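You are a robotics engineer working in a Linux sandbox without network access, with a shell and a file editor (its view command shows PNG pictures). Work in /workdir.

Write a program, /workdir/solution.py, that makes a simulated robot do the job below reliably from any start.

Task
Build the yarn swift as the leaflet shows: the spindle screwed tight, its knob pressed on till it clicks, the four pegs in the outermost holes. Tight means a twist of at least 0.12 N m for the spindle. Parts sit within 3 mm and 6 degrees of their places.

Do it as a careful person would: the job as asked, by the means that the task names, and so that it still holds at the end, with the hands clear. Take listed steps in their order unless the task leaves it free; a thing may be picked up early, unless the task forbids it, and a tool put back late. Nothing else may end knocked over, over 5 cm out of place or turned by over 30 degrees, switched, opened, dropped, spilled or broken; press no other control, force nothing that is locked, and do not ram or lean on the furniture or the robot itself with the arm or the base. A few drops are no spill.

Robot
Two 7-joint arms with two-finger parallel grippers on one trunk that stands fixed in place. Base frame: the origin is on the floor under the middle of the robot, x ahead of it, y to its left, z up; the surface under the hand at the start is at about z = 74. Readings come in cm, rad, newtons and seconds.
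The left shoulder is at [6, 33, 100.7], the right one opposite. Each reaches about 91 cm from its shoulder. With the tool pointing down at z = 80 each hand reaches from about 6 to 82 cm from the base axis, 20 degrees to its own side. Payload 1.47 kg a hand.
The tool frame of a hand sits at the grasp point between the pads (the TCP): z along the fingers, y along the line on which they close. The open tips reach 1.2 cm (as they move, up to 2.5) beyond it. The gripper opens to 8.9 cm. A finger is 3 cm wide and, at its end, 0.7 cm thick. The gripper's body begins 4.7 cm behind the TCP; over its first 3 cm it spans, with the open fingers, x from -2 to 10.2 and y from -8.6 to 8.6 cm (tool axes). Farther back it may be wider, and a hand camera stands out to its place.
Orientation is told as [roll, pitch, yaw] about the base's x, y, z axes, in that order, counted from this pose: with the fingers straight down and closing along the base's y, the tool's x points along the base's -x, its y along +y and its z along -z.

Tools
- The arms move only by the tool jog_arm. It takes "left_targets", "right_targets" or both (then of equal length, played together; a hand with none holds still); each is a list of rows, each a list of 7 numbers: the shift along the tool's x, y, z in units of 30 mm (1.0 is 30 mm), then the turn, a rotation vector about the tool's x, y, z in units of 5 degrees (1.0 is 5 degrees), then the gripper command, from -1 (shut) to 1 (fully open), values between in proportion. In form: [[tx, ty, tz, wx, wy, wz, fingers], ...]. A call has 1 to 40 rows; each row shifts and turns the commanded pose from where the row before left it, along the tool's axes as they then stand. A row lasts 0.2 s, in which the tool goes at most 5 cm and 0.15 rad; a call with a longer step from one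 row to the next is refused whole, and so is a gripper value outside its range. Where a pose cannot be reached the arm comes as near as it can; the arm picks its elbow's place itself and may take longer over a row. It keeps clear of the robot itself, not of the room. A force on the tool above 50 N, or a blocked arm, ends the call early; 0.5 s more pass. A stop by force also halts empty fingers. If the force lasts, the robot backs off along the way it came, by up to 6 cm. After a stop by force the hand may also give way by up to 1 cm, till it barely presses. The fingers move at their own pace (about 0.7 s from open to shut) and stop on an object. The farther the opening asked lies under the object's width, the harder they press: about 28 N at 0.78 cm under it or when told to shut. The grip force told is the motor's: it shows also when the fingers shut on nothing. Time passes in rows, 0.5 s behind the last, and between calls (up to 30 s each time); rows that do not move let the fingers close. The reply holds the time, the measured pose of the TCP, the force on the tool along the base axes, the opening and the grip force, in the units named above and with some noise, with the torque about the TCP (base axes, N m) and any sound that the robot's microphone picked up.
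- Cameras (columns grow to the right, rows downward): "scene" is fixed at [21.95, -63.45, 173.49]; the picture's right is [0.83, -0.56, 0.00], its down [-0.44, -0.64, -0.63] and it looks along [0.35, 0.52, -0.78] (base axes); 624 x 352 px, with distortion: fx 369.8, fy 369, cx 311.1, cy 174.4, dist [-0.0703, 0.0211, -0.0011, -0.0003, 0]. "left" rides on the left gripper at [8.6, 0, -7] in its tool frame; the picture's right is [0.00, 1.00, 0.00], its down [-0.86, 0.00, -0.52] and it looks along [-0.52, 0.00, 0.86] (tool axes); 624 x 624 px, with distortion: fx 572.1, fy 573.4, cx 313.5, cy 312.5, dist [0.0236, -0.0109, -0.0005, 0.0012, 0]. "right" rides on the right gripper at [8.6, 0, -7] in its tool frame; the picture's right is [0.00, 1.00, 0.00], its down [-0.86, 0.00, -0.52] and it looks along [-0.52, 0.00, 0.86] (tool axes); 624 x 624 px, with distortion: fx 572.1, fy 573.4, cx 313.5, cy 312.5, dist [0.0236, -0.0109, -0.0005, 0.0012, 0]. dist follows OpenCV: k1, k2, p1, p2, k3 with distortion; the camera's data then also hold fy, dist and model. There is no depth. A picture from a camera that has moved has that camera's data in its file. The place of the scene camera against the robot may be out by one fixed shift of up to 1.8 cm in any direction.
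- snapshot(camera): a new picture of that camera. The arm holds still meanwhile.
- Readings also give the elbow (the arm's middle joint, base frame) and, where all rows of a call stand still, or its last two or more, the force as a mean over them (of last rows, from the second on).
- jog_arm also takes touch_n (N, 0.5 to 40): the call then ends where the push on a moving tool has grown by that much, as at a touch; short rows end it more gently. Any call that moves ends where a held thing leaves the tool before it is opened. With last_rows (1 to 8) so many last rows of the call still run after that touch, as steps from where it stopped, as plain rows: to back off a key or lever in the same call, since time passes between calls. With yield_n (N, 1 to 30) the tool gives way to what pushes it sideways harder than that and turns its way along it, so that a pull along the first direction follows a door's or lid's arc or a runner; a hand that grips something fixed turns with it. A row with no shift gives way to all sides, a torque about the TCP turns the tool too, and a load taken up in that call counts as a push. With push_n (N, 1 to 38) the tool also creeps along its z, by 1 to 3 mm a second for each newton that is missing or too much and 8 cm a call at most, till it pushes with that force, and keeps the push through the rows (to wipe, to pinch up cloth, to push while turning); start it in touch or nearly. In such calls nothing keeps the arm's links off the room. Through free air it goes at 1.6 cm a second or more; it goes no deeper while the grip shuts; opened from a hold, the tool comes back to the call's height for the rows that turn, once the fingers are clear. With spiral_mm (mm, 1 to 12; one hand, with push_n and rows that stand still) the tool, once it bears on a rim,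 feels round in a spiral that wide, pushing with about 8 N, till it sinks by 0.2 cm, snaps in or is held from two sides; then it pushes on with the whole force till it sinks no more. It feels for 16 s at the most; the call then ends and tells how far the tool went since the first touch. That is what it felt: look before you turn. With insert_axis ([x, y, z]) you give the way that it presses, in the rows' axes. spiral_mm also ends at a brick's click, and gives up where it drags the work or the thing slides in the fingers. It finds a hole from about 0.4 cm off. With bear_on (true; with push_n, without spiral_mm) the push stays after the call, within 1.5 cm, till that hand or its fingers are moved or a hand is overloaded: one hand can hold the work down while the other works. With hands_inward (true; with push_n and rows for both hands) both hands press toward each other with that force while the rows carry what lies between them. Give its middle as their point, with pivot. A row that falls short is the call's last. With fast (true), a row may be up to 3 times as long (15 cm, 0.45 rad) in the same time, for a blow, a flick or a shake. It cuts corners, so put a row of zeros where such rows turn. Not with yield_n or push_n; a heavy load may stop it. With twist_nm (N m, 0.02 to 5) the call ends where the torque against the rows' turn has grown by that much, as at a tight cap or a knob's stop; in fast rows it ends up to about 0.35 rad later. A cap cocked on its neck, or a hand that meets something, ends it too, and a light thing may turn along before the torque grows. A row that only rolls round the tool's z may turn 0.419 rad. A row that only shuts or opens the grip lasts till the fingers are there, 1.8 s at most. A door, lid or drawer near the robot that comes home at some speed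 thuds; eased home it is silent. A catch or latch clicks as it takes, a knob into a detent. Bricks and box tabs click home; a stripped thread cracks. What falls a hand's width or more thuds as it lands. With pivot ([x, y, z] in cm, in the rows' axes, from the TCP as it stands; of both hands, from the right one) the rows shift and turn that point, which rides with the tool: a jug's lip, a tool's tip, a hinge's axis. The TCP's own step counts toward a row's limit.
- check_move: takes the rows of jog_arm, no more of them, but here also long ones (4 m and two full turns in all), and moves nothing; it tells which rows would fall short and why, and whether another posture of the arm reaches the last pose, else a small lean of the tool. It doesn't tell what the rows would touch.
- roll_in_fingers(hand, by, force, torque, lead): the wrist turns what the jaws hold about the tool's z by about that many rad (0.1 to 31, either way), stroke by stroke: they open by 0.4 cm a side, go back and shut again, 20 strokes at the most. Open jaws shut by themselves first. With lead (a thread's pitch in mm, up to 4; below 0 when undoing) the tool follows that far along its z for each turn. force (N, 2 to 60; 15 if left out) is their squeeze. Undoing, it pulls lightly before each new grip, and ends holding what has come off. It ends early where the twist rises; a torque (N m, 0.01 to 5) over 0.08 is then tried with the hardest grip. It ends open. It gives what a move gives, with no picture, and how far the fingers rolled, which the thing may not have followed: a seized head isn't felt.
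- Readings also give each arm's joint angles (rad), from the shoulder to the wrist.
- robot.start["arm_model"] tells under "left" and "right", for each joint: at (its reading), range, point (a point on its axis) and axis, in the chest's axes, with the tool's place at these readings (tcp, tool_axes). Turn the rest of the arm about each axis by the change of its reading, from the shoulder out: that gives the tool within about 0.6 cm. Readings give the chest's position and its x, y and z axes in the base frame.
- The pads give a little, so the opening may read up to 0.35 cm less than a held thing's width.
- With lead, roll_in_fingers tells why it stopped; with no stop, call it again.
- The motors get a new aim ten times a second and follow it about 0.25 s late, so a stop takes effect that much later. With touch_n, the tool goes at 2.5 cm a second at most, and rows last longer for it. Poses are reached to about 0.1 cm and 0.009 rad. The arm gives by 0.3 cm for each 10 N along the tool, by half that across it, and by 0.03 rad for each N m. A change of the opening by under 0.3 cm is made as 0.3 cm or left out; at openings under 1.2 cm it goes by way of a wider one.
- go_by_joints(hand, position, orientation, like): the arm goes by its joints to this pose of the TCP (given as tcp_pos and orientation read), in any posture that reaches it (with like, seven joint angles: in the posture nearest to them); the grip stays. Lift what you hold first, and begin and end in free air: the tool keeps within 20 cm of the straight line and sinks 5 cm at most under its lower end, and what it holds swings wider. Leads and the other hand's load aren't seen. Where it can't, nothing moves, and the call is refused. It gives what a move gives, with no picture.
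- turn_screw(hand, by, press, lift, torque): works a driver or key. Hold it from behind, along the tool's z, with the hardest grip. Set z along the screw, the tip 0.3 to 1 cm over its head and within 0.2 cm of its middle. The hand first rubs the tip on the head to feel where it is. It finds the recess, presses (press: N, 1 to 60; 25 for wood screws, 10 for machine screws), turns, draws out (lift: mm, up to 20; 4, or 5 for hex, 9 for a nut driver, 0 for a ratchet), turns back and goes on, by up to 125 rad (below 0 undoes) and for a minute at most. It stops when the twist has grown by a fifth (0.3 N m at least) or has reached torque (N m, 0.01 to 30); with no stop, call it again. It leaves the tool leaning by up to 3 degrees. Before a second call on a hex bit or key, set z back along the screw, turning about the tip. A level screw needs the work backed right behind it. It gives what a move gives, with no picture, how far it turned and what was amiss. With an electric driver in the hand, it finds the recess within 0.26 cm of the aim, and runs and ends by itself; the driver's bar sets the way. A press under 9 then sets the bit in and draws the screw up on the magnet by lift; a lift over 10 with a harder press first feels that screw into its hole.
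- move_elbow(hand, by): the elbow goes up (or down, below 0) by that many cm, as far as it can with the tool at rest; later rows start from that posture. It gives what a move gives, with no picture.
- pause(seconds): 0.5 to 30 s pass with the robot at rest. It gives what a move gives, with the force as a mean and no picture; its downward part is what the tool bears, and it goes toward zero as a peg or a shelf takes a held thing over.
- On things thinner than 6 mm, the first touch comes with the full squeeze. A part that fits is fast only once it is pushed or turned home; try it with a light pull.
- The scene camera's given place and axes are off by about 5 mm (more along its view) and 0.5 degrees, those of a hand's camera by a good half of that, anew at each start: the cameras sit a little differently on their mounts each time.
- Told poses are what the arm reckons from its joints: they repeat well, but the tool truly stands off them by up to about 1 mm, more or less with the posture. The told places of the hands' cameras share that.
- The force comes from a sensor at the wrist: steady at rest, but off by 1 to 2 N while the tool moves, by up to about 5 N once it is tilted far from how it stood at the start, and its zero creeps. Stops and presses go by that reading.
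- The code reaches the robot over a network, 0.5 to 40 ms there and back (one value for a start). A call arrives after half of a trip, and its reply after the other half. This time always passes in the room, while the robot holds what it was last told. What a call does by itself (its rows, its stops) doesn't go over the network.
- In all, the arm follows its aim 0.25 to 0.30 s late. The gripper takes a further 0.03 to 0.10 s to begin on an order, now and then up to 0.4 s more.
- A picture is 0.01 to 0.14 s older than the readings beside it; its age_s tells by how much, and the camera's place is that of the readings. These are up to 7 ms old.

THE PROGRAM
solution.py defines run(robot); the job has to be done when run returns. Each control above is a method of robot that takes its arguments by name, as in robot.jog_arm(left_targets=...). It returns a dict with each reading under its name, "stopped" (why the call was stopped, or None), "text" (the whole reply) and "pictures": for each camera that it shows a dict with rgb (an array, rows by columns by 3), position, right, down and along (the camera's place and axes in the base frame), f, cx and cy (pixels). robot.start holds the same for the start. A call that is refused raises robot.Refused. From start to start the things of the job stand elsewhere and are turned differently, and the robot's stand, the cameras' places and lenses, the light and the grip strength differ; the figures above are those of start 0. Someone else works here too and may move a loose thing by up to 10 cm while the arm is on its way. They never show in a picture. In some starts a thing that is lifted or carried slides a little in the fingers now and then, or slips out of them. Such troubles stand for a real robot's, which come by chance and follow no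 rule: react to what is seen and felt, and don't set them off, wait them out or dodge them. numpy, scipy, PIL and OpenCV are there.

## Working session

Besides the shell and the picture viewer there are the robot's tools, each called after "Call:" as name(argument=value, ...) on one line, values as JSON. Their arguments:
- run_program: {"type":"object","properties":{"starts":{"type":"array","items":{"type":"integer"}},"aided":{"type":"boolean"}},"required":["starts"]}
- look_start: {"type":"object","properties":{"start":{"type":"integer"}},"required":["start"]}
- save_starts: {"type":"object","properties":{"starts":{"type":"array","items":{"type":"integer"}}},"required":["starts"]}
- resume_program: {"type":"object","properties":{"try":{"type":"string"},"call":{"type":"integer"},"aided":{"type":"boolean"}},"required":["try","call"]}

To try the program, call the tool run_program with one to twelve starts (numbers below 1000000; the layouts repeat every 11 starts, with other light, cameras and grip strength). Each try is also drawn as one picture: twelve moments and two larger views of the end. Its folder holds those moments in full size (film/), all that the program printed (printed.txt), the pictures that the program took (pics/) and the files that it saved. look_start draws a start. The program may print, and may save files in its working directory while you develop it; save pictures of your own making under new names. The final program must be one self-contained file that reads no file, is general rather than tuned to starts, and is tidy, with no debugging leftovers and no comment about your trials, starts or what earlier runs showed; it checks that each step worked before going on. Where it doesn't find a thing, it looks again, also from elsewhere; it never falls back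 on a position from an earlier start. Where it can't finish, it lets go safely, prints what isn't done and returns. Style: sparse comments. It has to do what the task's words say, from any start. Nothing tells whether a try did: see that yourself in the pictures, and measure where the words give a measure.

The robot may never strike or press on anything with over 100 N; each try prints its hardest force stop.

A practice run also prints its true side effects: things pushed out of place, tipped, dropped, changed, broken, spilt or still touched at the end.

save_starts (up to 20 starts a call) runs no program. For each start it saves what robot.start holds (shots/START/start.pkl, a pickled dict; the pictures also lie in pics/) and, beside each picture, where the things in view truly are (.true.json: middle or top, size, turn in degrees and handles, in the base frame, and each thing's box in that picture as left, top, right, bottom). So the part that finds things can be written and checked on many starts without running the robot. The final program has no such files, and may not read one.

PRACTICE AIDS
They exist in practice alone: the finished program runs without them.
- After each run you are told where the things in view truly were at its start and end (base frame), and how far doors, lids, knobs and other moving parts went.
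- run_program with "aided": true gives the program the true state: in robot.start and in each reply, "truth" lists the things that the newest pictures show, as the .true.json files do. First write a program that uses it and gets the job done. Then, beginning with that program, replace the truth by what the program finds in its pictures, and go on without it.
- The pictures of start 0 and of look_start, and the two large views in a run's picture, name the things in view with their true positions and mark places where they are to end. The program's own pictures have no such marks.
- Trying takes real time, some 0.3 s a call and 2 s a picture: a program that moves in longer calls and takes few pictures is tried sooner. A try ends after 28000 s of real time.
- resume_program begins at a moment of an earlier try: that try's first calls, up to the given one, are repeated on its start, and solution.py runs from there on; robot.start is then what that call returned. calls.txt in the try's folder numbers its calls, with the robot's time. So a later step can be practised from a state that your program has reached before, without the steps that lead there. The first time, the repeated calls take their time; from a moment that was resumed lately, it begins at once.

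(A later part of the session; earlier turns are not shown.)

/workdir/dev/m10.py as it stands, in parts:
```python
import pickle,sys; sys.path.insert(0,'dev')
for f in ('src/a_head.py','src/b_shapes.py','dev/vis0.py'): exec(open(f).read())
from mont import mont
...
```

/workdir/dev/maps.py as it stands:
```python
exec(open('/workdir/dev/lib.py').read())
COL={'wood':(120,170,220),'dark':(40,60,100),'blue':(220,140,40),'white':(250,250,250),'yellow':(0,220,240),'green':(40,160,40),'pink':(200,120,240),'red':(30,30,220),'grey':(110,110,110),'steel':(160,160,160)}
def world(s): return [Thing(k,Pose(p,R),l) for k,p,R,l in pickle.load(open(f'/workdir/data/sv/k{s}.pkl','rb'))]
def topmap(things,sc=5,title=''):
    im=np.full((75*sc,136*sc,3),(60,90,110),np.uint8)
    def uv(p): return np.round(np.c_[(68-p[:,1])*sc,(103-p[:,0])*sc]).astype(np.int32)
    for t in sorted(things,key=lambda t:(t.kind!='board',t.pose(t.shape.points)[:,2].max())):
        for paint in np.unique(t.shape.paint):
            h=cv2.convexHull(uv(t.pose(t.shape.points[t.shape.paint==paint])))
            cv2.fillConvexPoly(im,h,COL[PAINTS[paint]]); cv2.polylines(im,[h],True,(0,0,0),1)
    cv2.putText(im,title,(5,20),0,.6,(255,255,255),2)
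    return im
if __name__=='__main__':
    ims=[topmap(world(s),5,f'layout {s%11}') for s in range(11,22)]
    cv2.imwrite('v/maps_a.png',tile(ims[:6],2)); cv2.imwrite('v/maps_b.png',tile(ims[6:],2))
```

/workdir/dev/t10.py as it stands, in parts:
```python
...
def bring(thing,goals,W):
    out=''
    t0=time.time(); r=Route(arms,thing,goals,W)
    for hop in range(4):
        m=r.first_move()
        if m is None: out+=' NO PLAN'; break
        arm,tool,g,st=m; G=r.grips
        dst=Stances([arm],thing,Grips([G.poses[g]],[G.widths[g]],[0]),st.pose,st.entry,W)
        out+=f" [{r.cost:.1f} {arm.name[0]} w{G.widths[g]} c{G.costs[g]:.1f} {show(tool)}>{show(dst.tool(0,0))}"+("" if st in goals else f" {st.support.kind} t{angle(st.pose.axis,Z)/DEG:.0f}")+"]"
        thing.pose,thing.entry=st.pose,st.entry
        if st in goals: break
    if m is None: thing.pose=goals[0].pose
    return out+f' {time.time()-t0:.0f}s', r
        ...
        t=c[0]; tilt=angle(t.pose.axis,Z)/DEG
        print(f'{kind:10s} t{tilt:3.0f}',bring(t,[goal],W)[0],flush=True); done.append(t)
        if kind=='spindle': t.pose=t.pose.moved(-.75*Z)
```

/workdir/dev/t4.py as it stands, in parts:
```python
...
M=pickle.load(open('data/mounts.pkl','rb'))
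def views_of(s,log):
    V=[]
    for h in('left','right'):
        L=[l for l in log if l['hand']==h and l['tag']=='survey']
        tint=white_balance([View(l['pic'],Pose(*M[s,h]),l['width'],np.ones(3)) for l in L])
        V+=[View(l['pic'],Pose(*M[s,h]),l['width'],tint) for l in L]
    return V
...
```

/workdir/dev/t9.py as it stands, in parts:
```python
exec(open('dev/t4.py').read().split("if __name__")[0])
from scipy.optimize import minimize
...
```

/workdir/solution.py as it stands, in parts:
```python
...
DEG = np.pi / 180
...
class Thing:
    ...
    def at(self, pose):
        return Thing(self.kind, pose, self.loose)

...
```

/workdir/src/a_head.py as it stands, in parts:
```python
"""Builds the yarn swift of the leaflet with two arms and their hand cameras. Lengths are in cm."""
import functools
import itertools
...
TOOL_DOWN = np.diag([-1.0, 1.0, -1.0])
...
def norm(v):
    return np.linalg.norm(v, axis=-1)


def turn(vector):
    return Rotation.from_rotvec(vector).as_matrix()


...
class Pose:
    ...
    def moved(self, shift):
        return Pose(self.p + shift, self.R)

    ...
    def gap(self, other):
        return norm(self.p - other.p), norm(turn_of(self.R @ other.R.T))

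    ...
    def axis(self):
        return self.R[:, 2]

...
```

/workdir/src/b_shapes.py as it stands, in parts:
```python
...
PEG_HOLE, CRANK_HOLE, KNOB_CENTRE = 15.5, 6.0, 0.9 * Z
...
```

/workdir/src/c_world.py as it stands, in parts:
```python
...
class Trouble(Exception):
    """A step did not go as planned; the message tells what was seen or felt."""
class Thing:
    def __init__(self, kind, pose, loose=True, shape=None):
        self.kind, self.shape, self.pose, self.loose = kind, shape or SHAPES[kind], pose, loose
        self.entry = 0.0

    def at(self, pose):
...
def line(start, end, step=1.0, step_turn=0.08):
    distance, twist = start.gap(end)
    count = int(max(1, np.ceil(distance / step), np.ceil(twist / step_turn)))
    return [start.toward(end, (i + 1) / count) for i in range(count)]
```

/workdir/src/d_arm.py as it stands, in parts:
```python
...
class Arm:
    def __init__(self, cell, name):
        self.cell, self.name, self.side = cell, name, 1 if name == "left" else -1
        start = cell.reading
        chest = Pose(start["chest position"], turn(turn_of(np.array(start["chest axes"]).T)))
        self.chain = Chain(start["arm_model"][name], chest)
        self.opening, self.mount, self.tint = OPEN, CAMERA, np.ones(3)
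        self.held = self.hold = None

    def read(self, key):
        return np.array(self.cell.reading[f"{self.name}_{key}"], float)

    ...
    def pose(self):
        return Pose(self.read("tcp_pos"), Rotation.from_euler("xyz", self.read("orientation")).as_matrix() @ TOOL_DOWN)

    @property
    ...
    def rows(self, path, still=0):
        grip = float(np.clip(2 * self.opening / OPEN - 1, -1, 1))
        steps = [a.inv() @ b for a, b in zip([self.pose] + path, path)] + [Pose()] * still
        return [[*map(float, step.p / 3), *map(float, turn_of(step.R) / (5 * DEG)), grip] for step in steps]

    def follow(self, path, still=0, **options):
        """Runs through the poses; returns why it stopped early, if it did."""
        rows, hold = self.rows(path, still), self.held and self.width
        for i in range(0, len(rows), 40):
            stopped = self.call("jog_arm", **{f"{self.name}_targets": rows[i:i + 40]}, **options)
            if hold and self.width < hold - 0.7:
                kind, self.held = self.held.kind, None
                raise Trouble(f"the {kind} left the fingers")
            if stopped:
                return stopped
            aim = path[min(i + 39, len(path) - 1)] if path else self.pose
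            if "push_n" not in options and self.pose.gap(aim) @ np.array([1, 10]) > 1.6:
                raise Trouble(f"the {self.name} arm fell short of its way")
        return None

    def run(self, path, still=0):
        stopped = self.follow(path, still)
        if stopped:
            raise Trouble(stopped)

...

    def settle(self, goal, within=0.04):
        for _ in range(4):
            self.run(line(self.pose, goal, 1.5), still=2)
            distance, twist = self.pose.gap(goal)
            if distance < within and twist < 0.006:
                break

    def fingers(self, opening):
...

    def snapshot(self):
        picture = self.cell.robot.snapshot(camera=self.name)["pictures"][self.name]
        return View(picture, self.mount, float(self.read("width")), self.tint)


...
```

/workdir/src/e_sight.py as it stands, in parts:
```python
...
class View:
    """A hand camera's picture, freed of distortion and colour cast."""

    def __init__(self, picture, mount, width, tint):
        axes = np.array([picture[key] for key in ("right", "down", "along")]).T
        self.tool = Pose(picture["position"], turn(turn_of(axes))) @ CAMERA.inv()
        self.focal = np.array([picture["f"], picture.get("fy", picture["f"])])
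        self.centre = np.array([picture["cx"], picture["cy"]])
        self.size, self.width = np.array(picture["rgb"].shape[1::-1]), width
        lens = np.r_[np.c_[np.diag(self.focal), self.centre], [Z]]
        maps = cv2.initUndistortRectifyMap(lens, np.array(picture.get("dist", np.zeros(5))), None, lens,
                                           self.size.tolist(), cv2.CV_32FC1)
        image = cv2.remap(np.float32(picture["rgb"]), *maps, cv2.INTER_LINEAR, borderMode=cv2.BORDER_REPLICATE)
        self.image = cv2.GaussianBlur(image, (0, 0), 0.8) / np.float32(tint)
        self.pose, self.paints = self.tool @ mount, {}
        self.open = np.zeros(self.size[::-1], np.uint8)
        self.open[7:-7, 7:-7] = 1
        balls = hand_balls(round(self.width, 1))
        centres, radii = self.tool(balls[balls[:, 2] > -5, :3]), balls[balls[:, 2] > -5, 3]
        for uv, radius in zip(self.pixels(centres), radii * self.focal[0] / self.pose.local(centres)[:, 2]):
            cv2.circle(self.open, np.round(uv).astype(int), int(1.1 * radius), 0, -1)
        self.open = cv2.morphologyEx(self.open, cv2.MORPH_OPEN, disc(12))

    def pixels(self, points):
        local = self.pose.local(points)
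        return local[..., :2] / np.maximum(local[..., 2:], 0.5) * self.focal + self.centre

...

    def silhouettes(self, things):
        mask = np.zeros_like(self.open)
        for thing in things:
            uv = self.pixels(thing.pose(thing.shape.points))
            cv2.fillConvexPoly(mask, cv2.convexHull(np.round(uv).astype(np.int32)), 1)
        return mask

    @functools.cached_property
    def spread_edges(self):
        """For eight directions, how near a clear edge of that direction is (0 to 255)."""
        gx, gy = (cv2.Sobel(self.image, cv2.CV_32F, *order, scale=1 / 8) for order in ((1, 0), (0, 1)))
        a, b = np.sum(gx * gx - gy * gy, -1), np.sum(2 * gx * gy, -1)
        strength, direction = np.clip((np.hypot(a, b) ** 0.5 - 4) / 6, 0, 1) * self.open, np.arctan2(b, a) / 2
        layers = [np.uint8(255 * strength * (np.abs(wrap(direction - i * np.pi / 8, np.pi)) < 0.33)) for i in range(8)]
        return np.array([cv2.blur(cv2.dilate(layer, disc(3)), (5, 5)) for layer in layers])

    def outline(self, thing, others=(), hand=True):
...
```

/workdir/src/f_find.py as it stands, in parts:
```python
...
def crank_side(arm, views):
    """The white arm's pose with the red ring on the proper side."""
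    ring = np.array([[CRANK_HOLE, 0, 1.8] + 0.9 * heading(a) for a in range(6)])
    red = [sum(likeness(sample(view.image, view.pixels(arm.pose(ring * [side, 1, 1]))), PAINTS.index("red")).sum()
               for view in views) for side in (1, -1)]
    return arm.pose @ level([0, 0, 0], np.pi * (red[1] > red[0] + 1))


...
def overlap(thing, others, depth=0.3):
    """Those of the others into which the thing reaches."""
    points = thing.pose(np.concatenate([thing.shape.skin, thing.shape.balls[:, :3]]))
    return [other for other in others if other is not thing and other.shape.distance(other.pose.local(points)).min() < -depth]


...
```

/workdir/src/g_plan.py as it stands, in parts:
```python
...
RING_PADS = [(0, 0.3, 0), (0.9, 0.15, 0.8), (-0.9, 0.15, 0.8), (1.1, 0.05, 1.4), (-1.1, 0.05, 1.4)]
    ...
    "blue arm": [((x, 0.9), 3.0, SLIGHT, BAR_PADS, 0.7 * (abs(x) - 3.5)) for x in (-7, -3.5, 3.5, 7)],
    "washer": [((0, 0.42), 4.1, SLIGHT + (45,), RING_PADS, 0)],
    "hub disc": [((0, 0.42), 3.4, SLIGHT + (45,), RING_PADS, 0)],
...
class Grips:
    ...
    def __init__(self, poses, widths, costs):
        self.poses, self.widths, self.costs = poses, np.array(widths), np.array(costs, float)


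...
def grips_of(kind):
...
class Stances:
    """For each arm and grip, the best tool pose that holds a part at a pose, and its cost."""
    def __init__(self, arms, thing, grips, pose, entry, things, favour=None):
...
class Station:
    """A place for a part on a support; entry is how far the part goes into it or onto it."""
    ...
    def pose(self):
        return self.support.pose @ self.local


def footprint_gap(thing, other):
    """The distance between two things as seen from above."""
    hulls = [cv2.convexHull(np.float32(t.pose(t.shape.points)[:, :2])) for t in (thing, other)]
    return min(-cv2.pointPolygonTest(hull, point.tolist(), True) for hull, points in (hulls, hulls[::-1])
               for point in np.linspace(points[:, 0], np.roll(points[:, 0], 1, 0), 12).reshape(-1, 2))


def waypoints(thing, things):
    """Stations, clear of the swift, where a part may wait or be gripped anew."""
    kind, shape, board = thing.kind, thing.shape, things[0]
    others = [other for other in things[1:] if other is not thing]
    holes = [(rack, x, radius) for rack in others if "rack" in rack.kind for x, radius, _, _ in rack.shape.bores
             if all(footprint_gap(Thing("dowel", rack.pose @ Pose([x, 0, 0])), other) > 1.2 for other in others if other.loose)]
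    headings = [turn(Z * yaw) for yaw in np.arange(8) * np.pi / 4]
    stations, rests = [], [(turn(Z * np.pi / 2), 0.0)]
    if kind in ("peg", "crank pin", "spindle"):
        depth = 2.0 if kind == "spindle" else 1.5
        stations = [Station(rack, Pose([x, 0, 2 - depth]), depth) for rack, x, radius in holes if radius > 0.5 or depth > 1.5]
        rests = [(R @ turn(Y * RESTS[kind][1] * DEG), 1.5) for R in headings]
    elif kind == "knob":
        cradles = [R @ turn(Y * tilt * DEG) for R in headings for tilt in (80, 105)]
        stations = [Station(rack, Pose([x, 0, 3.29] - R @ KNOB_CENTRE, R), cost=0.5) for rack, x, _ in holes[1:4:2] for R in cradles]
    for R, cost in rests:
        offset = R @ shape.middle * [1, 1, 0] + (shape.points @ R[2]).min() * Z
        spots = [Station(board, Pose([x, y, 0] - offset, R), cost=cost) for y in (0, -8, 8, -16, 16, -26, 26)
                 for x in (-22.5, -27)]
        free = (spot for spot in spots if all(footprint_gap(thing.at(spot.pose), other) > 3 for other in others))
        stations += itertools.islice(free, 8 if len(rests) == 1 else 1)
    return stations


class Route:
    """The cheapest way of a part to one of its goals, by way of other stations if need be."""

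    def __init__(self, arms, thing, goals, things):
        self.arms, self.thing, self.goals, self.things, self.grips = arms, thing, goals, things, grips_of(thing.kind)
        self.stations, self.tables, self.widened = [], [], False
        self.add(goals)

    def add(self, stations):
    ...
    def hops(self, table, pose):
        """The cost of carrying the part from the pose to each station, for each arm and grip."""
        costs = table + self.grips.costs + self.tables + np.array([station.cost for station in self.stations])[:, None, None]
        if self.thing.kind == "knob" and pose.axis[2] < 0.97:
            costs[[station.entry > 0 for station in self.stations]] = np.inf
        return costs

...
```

```bash
cd /workdir; cat > dev/t11.py <<'EOF'
src=open('/workdir/dev/t10.py').read().split("for s in map")[0]; exec(src)
def al(G,g):
    t=G.poses[g]; return round(np.arctan2(t.axis[0],-t.axis[2])/DEG)
W=world(11); get=lambda k:next(t for t in W if t.kind==k); foot=get('foot')
t=get('knob'); G=grips_of('knob')
def rng(c): return [sorted({al(G,g) for g in range(len(G.poses)) if np.isfinite(c[a,g])}) for a in(0,1)]
print('here',rng(Stances(arms,t,G,t.pose,0,W).costs))
for st in waypoints(t,W):
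    print(st.support.kind,st.pose(KNOB_CENTRE),st.pose.axis,rng(Stances(arms,t,G,st.pose,0,W).costs))
EOF
OMP_NUM_THREADS=1 python3 dev/t11.py | cut -c1-200
```

```text
cross foot 160; blue arm 168; washer 45; hub disc 45; spindle 186; knob 69; peg 116; crank pin 94; crank grip 78; white arm 168; 
here [[], [-165, -150, -135, -120, 120, 135, 150, 165]]
long rack [ 75.45 -33.61  78.2 ] [-0.    0.98  0.17] [[], [-105, -90, -75, -60, 60, 75, 90, 105]]
long rack [ 75.45 -33.61  78.2 ] [-0.    0.97 -0.26] [[], [-120, -105, -90, 90, 105, 120]]
long rack [ 75.45 -33.61  78.2 ] [-0.7   0.7   0.17] [[], [-75, 60, 75]]
long rack [ 75.45 -33.61  78.2 ] [-0.68  0.68 -0.26] [[], [105, 120]]
long rack [ 75.45 -33.61  78.2 ] [-0.98 -0.    0.17] [[], [45, 60, 75]]
long rack [ 75.45 -33.61  78.2 ] [-0.97 -0.   -0.26] [[], [75, 90, 105]]
long rack [ 75.45 -33.61  78.2 ] [-0.7  -0.7   0.17] [[], [-90, -75, 60, 75, 90]]
long rack [ 75.45 -33.61  78.2 ] [-0.68 -0.68 -0.26] [[], [-105, 90, 105]]
long rack [ 75.45 -33.61  78.2 ] [ 0.   -0.98  0.17] [[], [-90, -75, -60, 60, 75, 90]]
long rack [ 75.45 -33.61  78.2 ] [ 0.   -0.97 -0.26] [[], [-120, -105, -90, 90, 105, 120]]
long rack [ 75.45 -33.61  78.2 ] [ 0.7  -0.7   0.17] [[], [-90, 90]]
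long rack [ 75.45 -33.61  78.2 ] [ 0.68 -0.68 -0.26] [[], [-120, -105, 105]]
long rack [ 75.45 -33.61  78.2 ] [0.98 0.   0.17] [[], [-120, -105, -90]]
long rack [ 75.45 -33.61  78.2 ] [ 0.97  0.   -0.26] [[], [-135, -120, -105]]
long rack [ 75.45 -33.61  78.2 ] [0.7  0.7  0.17] [[], [-105, -90, -75, 75]]
long rack [ 75.45 -33.61  78.2 ] [ 0.68  0.68 -0.26] [[], [-120, -105, 105]]
long rack [ 75.45 -21.01  78.19] [-0.    0.98  0.17] [[], [-90, -75, -60, 60, 75, 90]]
long rack [ 75.45 -21.01  78.19] [-0.    0.97 -0.26] [[], [-120, -105, -90, -75, 75, 90, 105, 120]]
long rack [ 75.45 -21.01  78.19] [-0.7   0.7   0.17] [[], [-60, -45, 30, 45, 60]]
long rack [ 75.45 -21.01  78.19] [-0.68  0.68 -0.26] [[45], [45, 60]]
long rack [ 75.45 -21.01  78.19] [-0.98 -0.    0.17] [[], [60, 75]]
long rack [ 75.45 -21.01  78.19] [-0.97 -0.   -0.26] [[], [75, 90, 105]]
long rack [ 75.45 -21.01  78.19] [-0.7  -0.7   0.17] [[], [-60, 60, 75, 90]]
long rack [ 75.45 -21.01  78.19] [-0.68 -0.68 -0.26] [[], [-90, 90, 105]]
long rack [ 75.45 -21.01  78.19] [ 0.   -0.98  0.17] [[], [-105, -90, -75, 75, 90, 105]]
long rack [ 75.45 -21.01  78.19] [ 0.   -0.97 -0.26] [[], [-135, -120, -105, -90, 90, 105, 120, 135]]
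long rack [ 75.45 -21.01  78.19] [ 0.7  -0.7   0.17] [[], [-135, -120, -105, 105, 120]]
long rack [ 75.45 -21.01  78.19] [ 0.68 -0.68 -0.26] [[-165], [-165, -150]]
long rack [ 75.45 -21.01  78.19] [0.98 0.   0.17] [[], [-105, -90]]
long rack [ 75.45 -21.01  78.19] [ 0.97  0.   -0.26] [[], [-120, -105]]
long rack [ 75.45 -21.01  78.19] [0.7  0.7  0.17] [[], [-105, -90, -75, 90, 105]]
long rack [ 75.45 -21.01  78.19] [ 0.68  0.68 -0.26] [[], [-120, -105, 120]]
board [42.44 -3.03 74.89] [-0.  0.  1.] [[-30, -15, 0, 15, 30], [-30, -15, 0, 15, 30]]
board [37.94 -3.03 74.89] [-0.  0.  1.] [[-30, -15, 0, 15, 30], [-30, -15, 0, 15, 30]]
board [ 42.44 -11.03  74.9 ] [-0.  0.  1.] [[-30, -15, 0, 15, 30], [-30, -15, 0, 15, 30]]
board [ 37.94 -11.03  74.89] [-0.  0.  1.] [[-30, -15, 0, 15, 30], [-30, -15, 0, 15, 30]]
board [42.44  4.97 74.89] [-0.  0.  1.] [[-30, -15, 0, 15, 30], [-30, -15, 0, 15, 30]]
board [37.94  4.97 74.89] [-0.  0.  1.] [[-30, -15, 0, 15, 30], [-30, -15, 0, 15, 30]]
board [ 42.45 -19.03  74.9 ] [-0.  0.  1.] [[-30, -15, 0, 15, 30], [-30, -15, 0, 15, 30]]
board [ 37.95 -19.03  74.9 ] [-0.  0.  1.] [[-30, -15, 0, 15, 30], [-30, -15, 0, 15, 30]]
```

```bash
cd /workdir; python3 - <<'EOF'
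s=open('src/g_plan.py').read()
a=s.index('def waypoints'); b=s.index('class Route')
s=s[:a]+'''def waypoints(thing, things):
    """Stations, clear of the swift, where a part may wait or be gripped anew."""
    kind, shape, board = thing.kind, thing.shape, things[0]
    others = [other for other in things[1:] if other is not thing]
    holes = [(other, Pose([x, 0, top])) for other in others if not other.shape.round
             for x, radius, _, top in other.shape.bores if radius == 0.54 and ("rack" in other.kind or abs(x) == 9.5)]
    holes = [(rack, mouth) for rack, mouth in holes if not overlap(Thing("knob", rack.pose @ mouth.moved(0.3 * Z)), others, 0)]
    headings = [turn(Z * yaw) for yaw in np.arange(8) * np.pi / 4]
    stations, rests = [], [(turn(Z * np.pi / 2), 8, 0.0)]
    if kind in ("peg", "crank pin", "spindle"):
        depth = 2.0 if kind == "spindle" else 1.5
        stations = [Station(rack, mouth.moved(-depth * Z), depth) for rack, mouth in holes if "rack" in rack.kind]
        rests = [(R @ turn(Y * RESTS[kind][1] * DEG), 2, 1.0) for R in headings]
    elif kind == "knob":
        holes.sort(key=lambda hole: (hole[0].pose @ hole[1]).p[0])
        cradles = [R @ turn(Y * tilt * DEG) for R in headings for tilt in (80, 105)]
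        stations = [Station(rack, mouth @ Pose(1.29 * Z - R @ KNOB_CENTRE, R)) for rack, mouth in holes[:3] for R in cradles]
        rests += [(R @ turn(Y * 25 * DEG), 1, 0.5) for R in headings]
    for R, count, cost in rests:
        offset = R @ shape.middle * [1, 1, 0] + (shape.points @ R[2]).min() * Z
        spots = [Station(board, Pose([x, y, 0] - offset, R), cost=cost) for y in (0, -8, 8, -16, 16, -26, 26)
                 for x in (-22.5, -27)]
        free = (spot for spot in spots if all(footprint_gap(thing.at(spot.pose), other) > 3 for other in others))
        stations += itertools.islice(free, count)
    return stations


'''+s[b:]
s=s.replace("pose.axis[2] < 0.97","pose.axis[2] < 0.89")
open('src/g_plan.py','w').write(s)
s=open('dev/t10.py').read()
s=s.replace("thing.pose,thing.entry=st.pose,st.entry\n","thing.pose,thing.entry=st.pose,st.entry\n        if thing.kind=='knob' and st.pose.axis[2]>.8: thing.pose=Pose(st.pose.p*[1,1,0]+74*Z) if st not in goals else st.pose\n").replace("range(4)","range(6)")
s=s.replace("        print(f'{kind:10s} t{tilt:3.0f}',bring(t,[goal],W)[0],flush=True); done.append(t)","        o,r=bring(t,[goal],W); done.append(t)\n        if r.cost>1.9 or o.count('[')!=1: print(f'{kind:10s} t{tilt:3.0f}',o,flush=True)")
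open('dev/t10.py','w').write(s)
EOF
export OMP_NUM_THREADS=1; (python3 dev/t10.py 11 12 13 14 15 | grep -v "^cross foot 1" > v/a.txt &  python3 dev/t10.py 16 17 18 19 20 21 | grep -v "^cross foot 1" > v/b.txt; wait); cat v/a.txt v/b.txt
```

```text
--- layout 0 y0 -3
spindle    t104  [7.4 l w3.0 c0.6 lean6u>lean7u board t103] [3.3 r w1.4 c0.8 lean53u>lean50d] 5s
knob       t146  [9.0 r w2.7 c0.5 lean11d>lean55u blue arm t80] [4.6 l w2.7 c0.5 lean20d>lean35u board t25] [0.2 r w2.7 c0.0 lean0d>lean0d] 6s
--- layout 1 y0 -3
spindle    t104  [8.8 l w3.0 c0.9 lean16d>lean7d board t103] [3.9 r w1.4 c1.5 lean53u>lean50d] 5s
peg        t 89  [2.7 r w1.3 c0.8 lean29d>lean60u] 1s
--- layout 2 y0 -3
spindle    t104  [9.2 l w1.4 c0.8 lean6u>lean7u board t103] [3.8 r w1.4 c1.5 lean53u>lean50d] 5s
peg        t 92  [8.6 r w1.3 c0.8 lean38u>lean38u board t92] [2.7 l w1.3 c0.8 lean32d>lean60u] 6s
--- layout 3 y0 7
   park spindle gap -1.0 [1.83 1.83]  [3.0 l w3.0 c0.9 lean20u>lean13u] 4s
spindle    t103  [3.3 l w1.4 c0.8 lean53u>lean50d] 1s
knob       t124  [7.7 r w2.7 c0.0 lean19d>lean25u blue arm t80] [4.6 l w2.7 c0.5 lean20d>lean35u board t25] [0.0 l w2.7 c0.0 lean0d>lean0u] 7s
peg        t  1  [2.0 l w2.0 c0.0 lean46u>lean45u] 0s
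peg        t 92  [2.6 r w1.3 c0.8 lean42u>lean50d] 1s
--- layout 4 y0 2
   park spindle gap -1.8 [1.59 1.59]  [3.0 l w3.0 c0.9 lean28u>lean28u] 5s
spindle    t103  [3.8 l w1.4 c1.5 lean53u>lean50d] 1s
--- layout 5 y0 12
   park washer gap 0.2 [0.75 1.16]  [0.8 l w4.1 c0.0 lean0u>lean0u] 2s
spindle    t103  [7.7 l w3.0 c0.6 lean7d>lean7d board t103] [3.3 r w1.4 c0.8 lean53u>lean50d] 5s
peg        t 92  [4.3 r w1.3 c1.5 lean22d>lean75u] 1s
--- layout 6 y0 -3
   park peg gap -1.8 [0.34 0.34]  [0.5 r w2.0 c0.0 lean15u>lean15u] 3s
spindle    t103  [3.2 r w1.4 c0.8 lean53u>lean50d] 1s
peg        t 87  [3.3 r w1.3 c1.5 lean27d>lean60u] 1s
--- layout 7 y0 12
spindle    t104  [4.2 l w1.4 c1.5 lean54u>lean50d] 1s
--- layout 8 y0 12
spindle    t104  [7.8 l w1.4 c0.8 lean6d>lean7d board t103] [3.3 r w1.4 c0.8 lean53u>lean50d] 5s
knob       t  0  [2.0 r w2.7 c0.5 lean15u>lean15u] 0s
--- layout 9 y0 -3
spindle    t104  [3.7 l w1.4 c1.5 lean54u>lean50d] 1s
   park peg gap -0.4 [0.34 0.34]  [0.6 l w2.0 c0.0 lean15u>lean15u] 4s
hub disc   t 29  NO PLAN 0s
--- layout 10 y0 7
spindle    t104  [8.2 l w3.0 c0.9 lean14u>lean13u board t103] [3.3 l w1.4 c0.8 lean53u>lean50d] 6s
washer     t  0  [2.1 r w4.1 c0.8 lean20u>lean20u] 0s
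   park peg gap 0.1 [0.08 0.08]  [0.2 r w2.0 c0.0 lean15u>lean15u] 4s
knob       t  0  [4.1 r w2.7 c0.5 lean15d>lean15d] 0s
```

```bash
cd /workdir; python3 - <<'EOF'
s=open('src/d_arm.py').read()
s=s.replace('''        self.held = self.hold = None
''','''        self.held = self.hold = None
        self.span, self.offset = 0.0, np.zeros(3)
''')
s=s.replace('''        return Pose(self.read("tcp_pos"), Rotation.from_euler("xyz", self.read("orientation")).as_matrix() @ TOOL_DOWN)
''','''        """The tool's pose, corrected by the offset that the last close pictures showed."""
        axes = Rotation.from_euler("xyz", self.read("orientation")).as_matrix() @ TOOL_DOWN
        return Pose(self.read("tcp_pos") + self.offset, axes)
''')
s=s.replace('''        rows, hold = self.rows(path, still), self.held and self.width
''','''        rows = self.rows(path, still)
''')
s=s.replace('''            if hold and self.width < hold - 0.7:
                kind, self.held = self.held.kind, None
                raise Trouble(f"the {kind} left the fingers")
''','''            if self.held and self.width < 0.55 * self.span:
                thing, self.held = self.held, None
                self.cell.lose(thing)
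                raise Trouble(f"the {thing.kind} left the fingers")
''')
s=s.replace('''    def snapshot(self):
        picture = self.cell.robot.snapshot(camera=self.name)["pictures"][self.name]
        return View(picture, self.mount, float(self.read("width")), self.tint)
''','''    def picture(self):
        return self.cell.robot.snapshot(camera=self.name)["pictures"][self.name], float(self.read("width"))

    def view(self, picture=None):
        return View(*(picture or self.picture()), self.mount, self.tint)
''')
s=s.replace('''    def settle(self, goal, within=0.04):
        for _ in range(4):
            self.run(line(self.pose, goal, 1.5), still=2)
            distance, twist = self.pose.gap(goal)
            if distance < within and twist < 0.006:
                break
''','''    def settle(self, goal, within=0.04):
        for _ in range(4):
            if self.pose.gap(goal) @ np.array([1, 3]) < within + 0.015:
                break
            self.run(line(self.pose, goal, 1.5), still=2)
''')
open('src/d_arm.py','w').write(s)
s=open('src/e_sight.py').read()
s=s.replace("def __init__(self, picture, mount, width, tint):","def __init__(self, picture, width, mount, tint):")
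s=s.replace('''    @functools.cached_property
    def spread_edges''','''    def around(self, point, radius):
        """The same view with only the surroundings of a point left open."""
        view, window = copy.copy(self), np.zeros_like(self.open)
        centre = np.round(np.clip(self.pixels(point), -2000, 2000)).astype(int)
        view.open = self.open * cv2.circle(window, centre, int(radius * self.focal[0] / norm(point - self.pose.p)), 1, -1)
        return view

    @functools.cached_property
    def spread_edges''')
open('src/e_sight.py','w').write(s)
s=open('src/a_head.py').read()
s=s.replace("import functools","import copy\nimport functools")
open('src/a_head.py','w').write(s)
s=open('src/c_world.py').read()
s=s.replace("        self.entry = 0.0\n","        self.entry, self.station = 0.0, None\n")
open('src/c_world.py','w').write(s)
s=open('dev/t4.py').read()
s=s.replace("Pose(*M[s,h]),l['width']","l['width'],Pose(*M[s,h])")
open('dev/t4.py','w').write(s)
s=open('src/g_plan.py').read()
s=s.replace('''        rests += [(R @ turn(Y * 25 * DEG), 1, 0.5) for R in headings]
''','''    if kind in ("knob", "washer", "hub disc"):
        rests += [(R @ turn(Y * 25 * DEG), 1, 0.5) for R in headings]
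''')
s=s.replace('SLIGHT + (45,), RING_PADS','SLIGHT + (45, 60), RING_PADS')
open('src/g_plan.py','w').write(s)
EOF
grep -n "camera_mount\|mount" dev/t9.py dev/t8.py dev/t7.py dev/t6.py dev/t3.py | head
```

```text
dev/t3.py:2:M=pickle.load(open('data/mounts.pkl','rb')); C={}; FX={}
```

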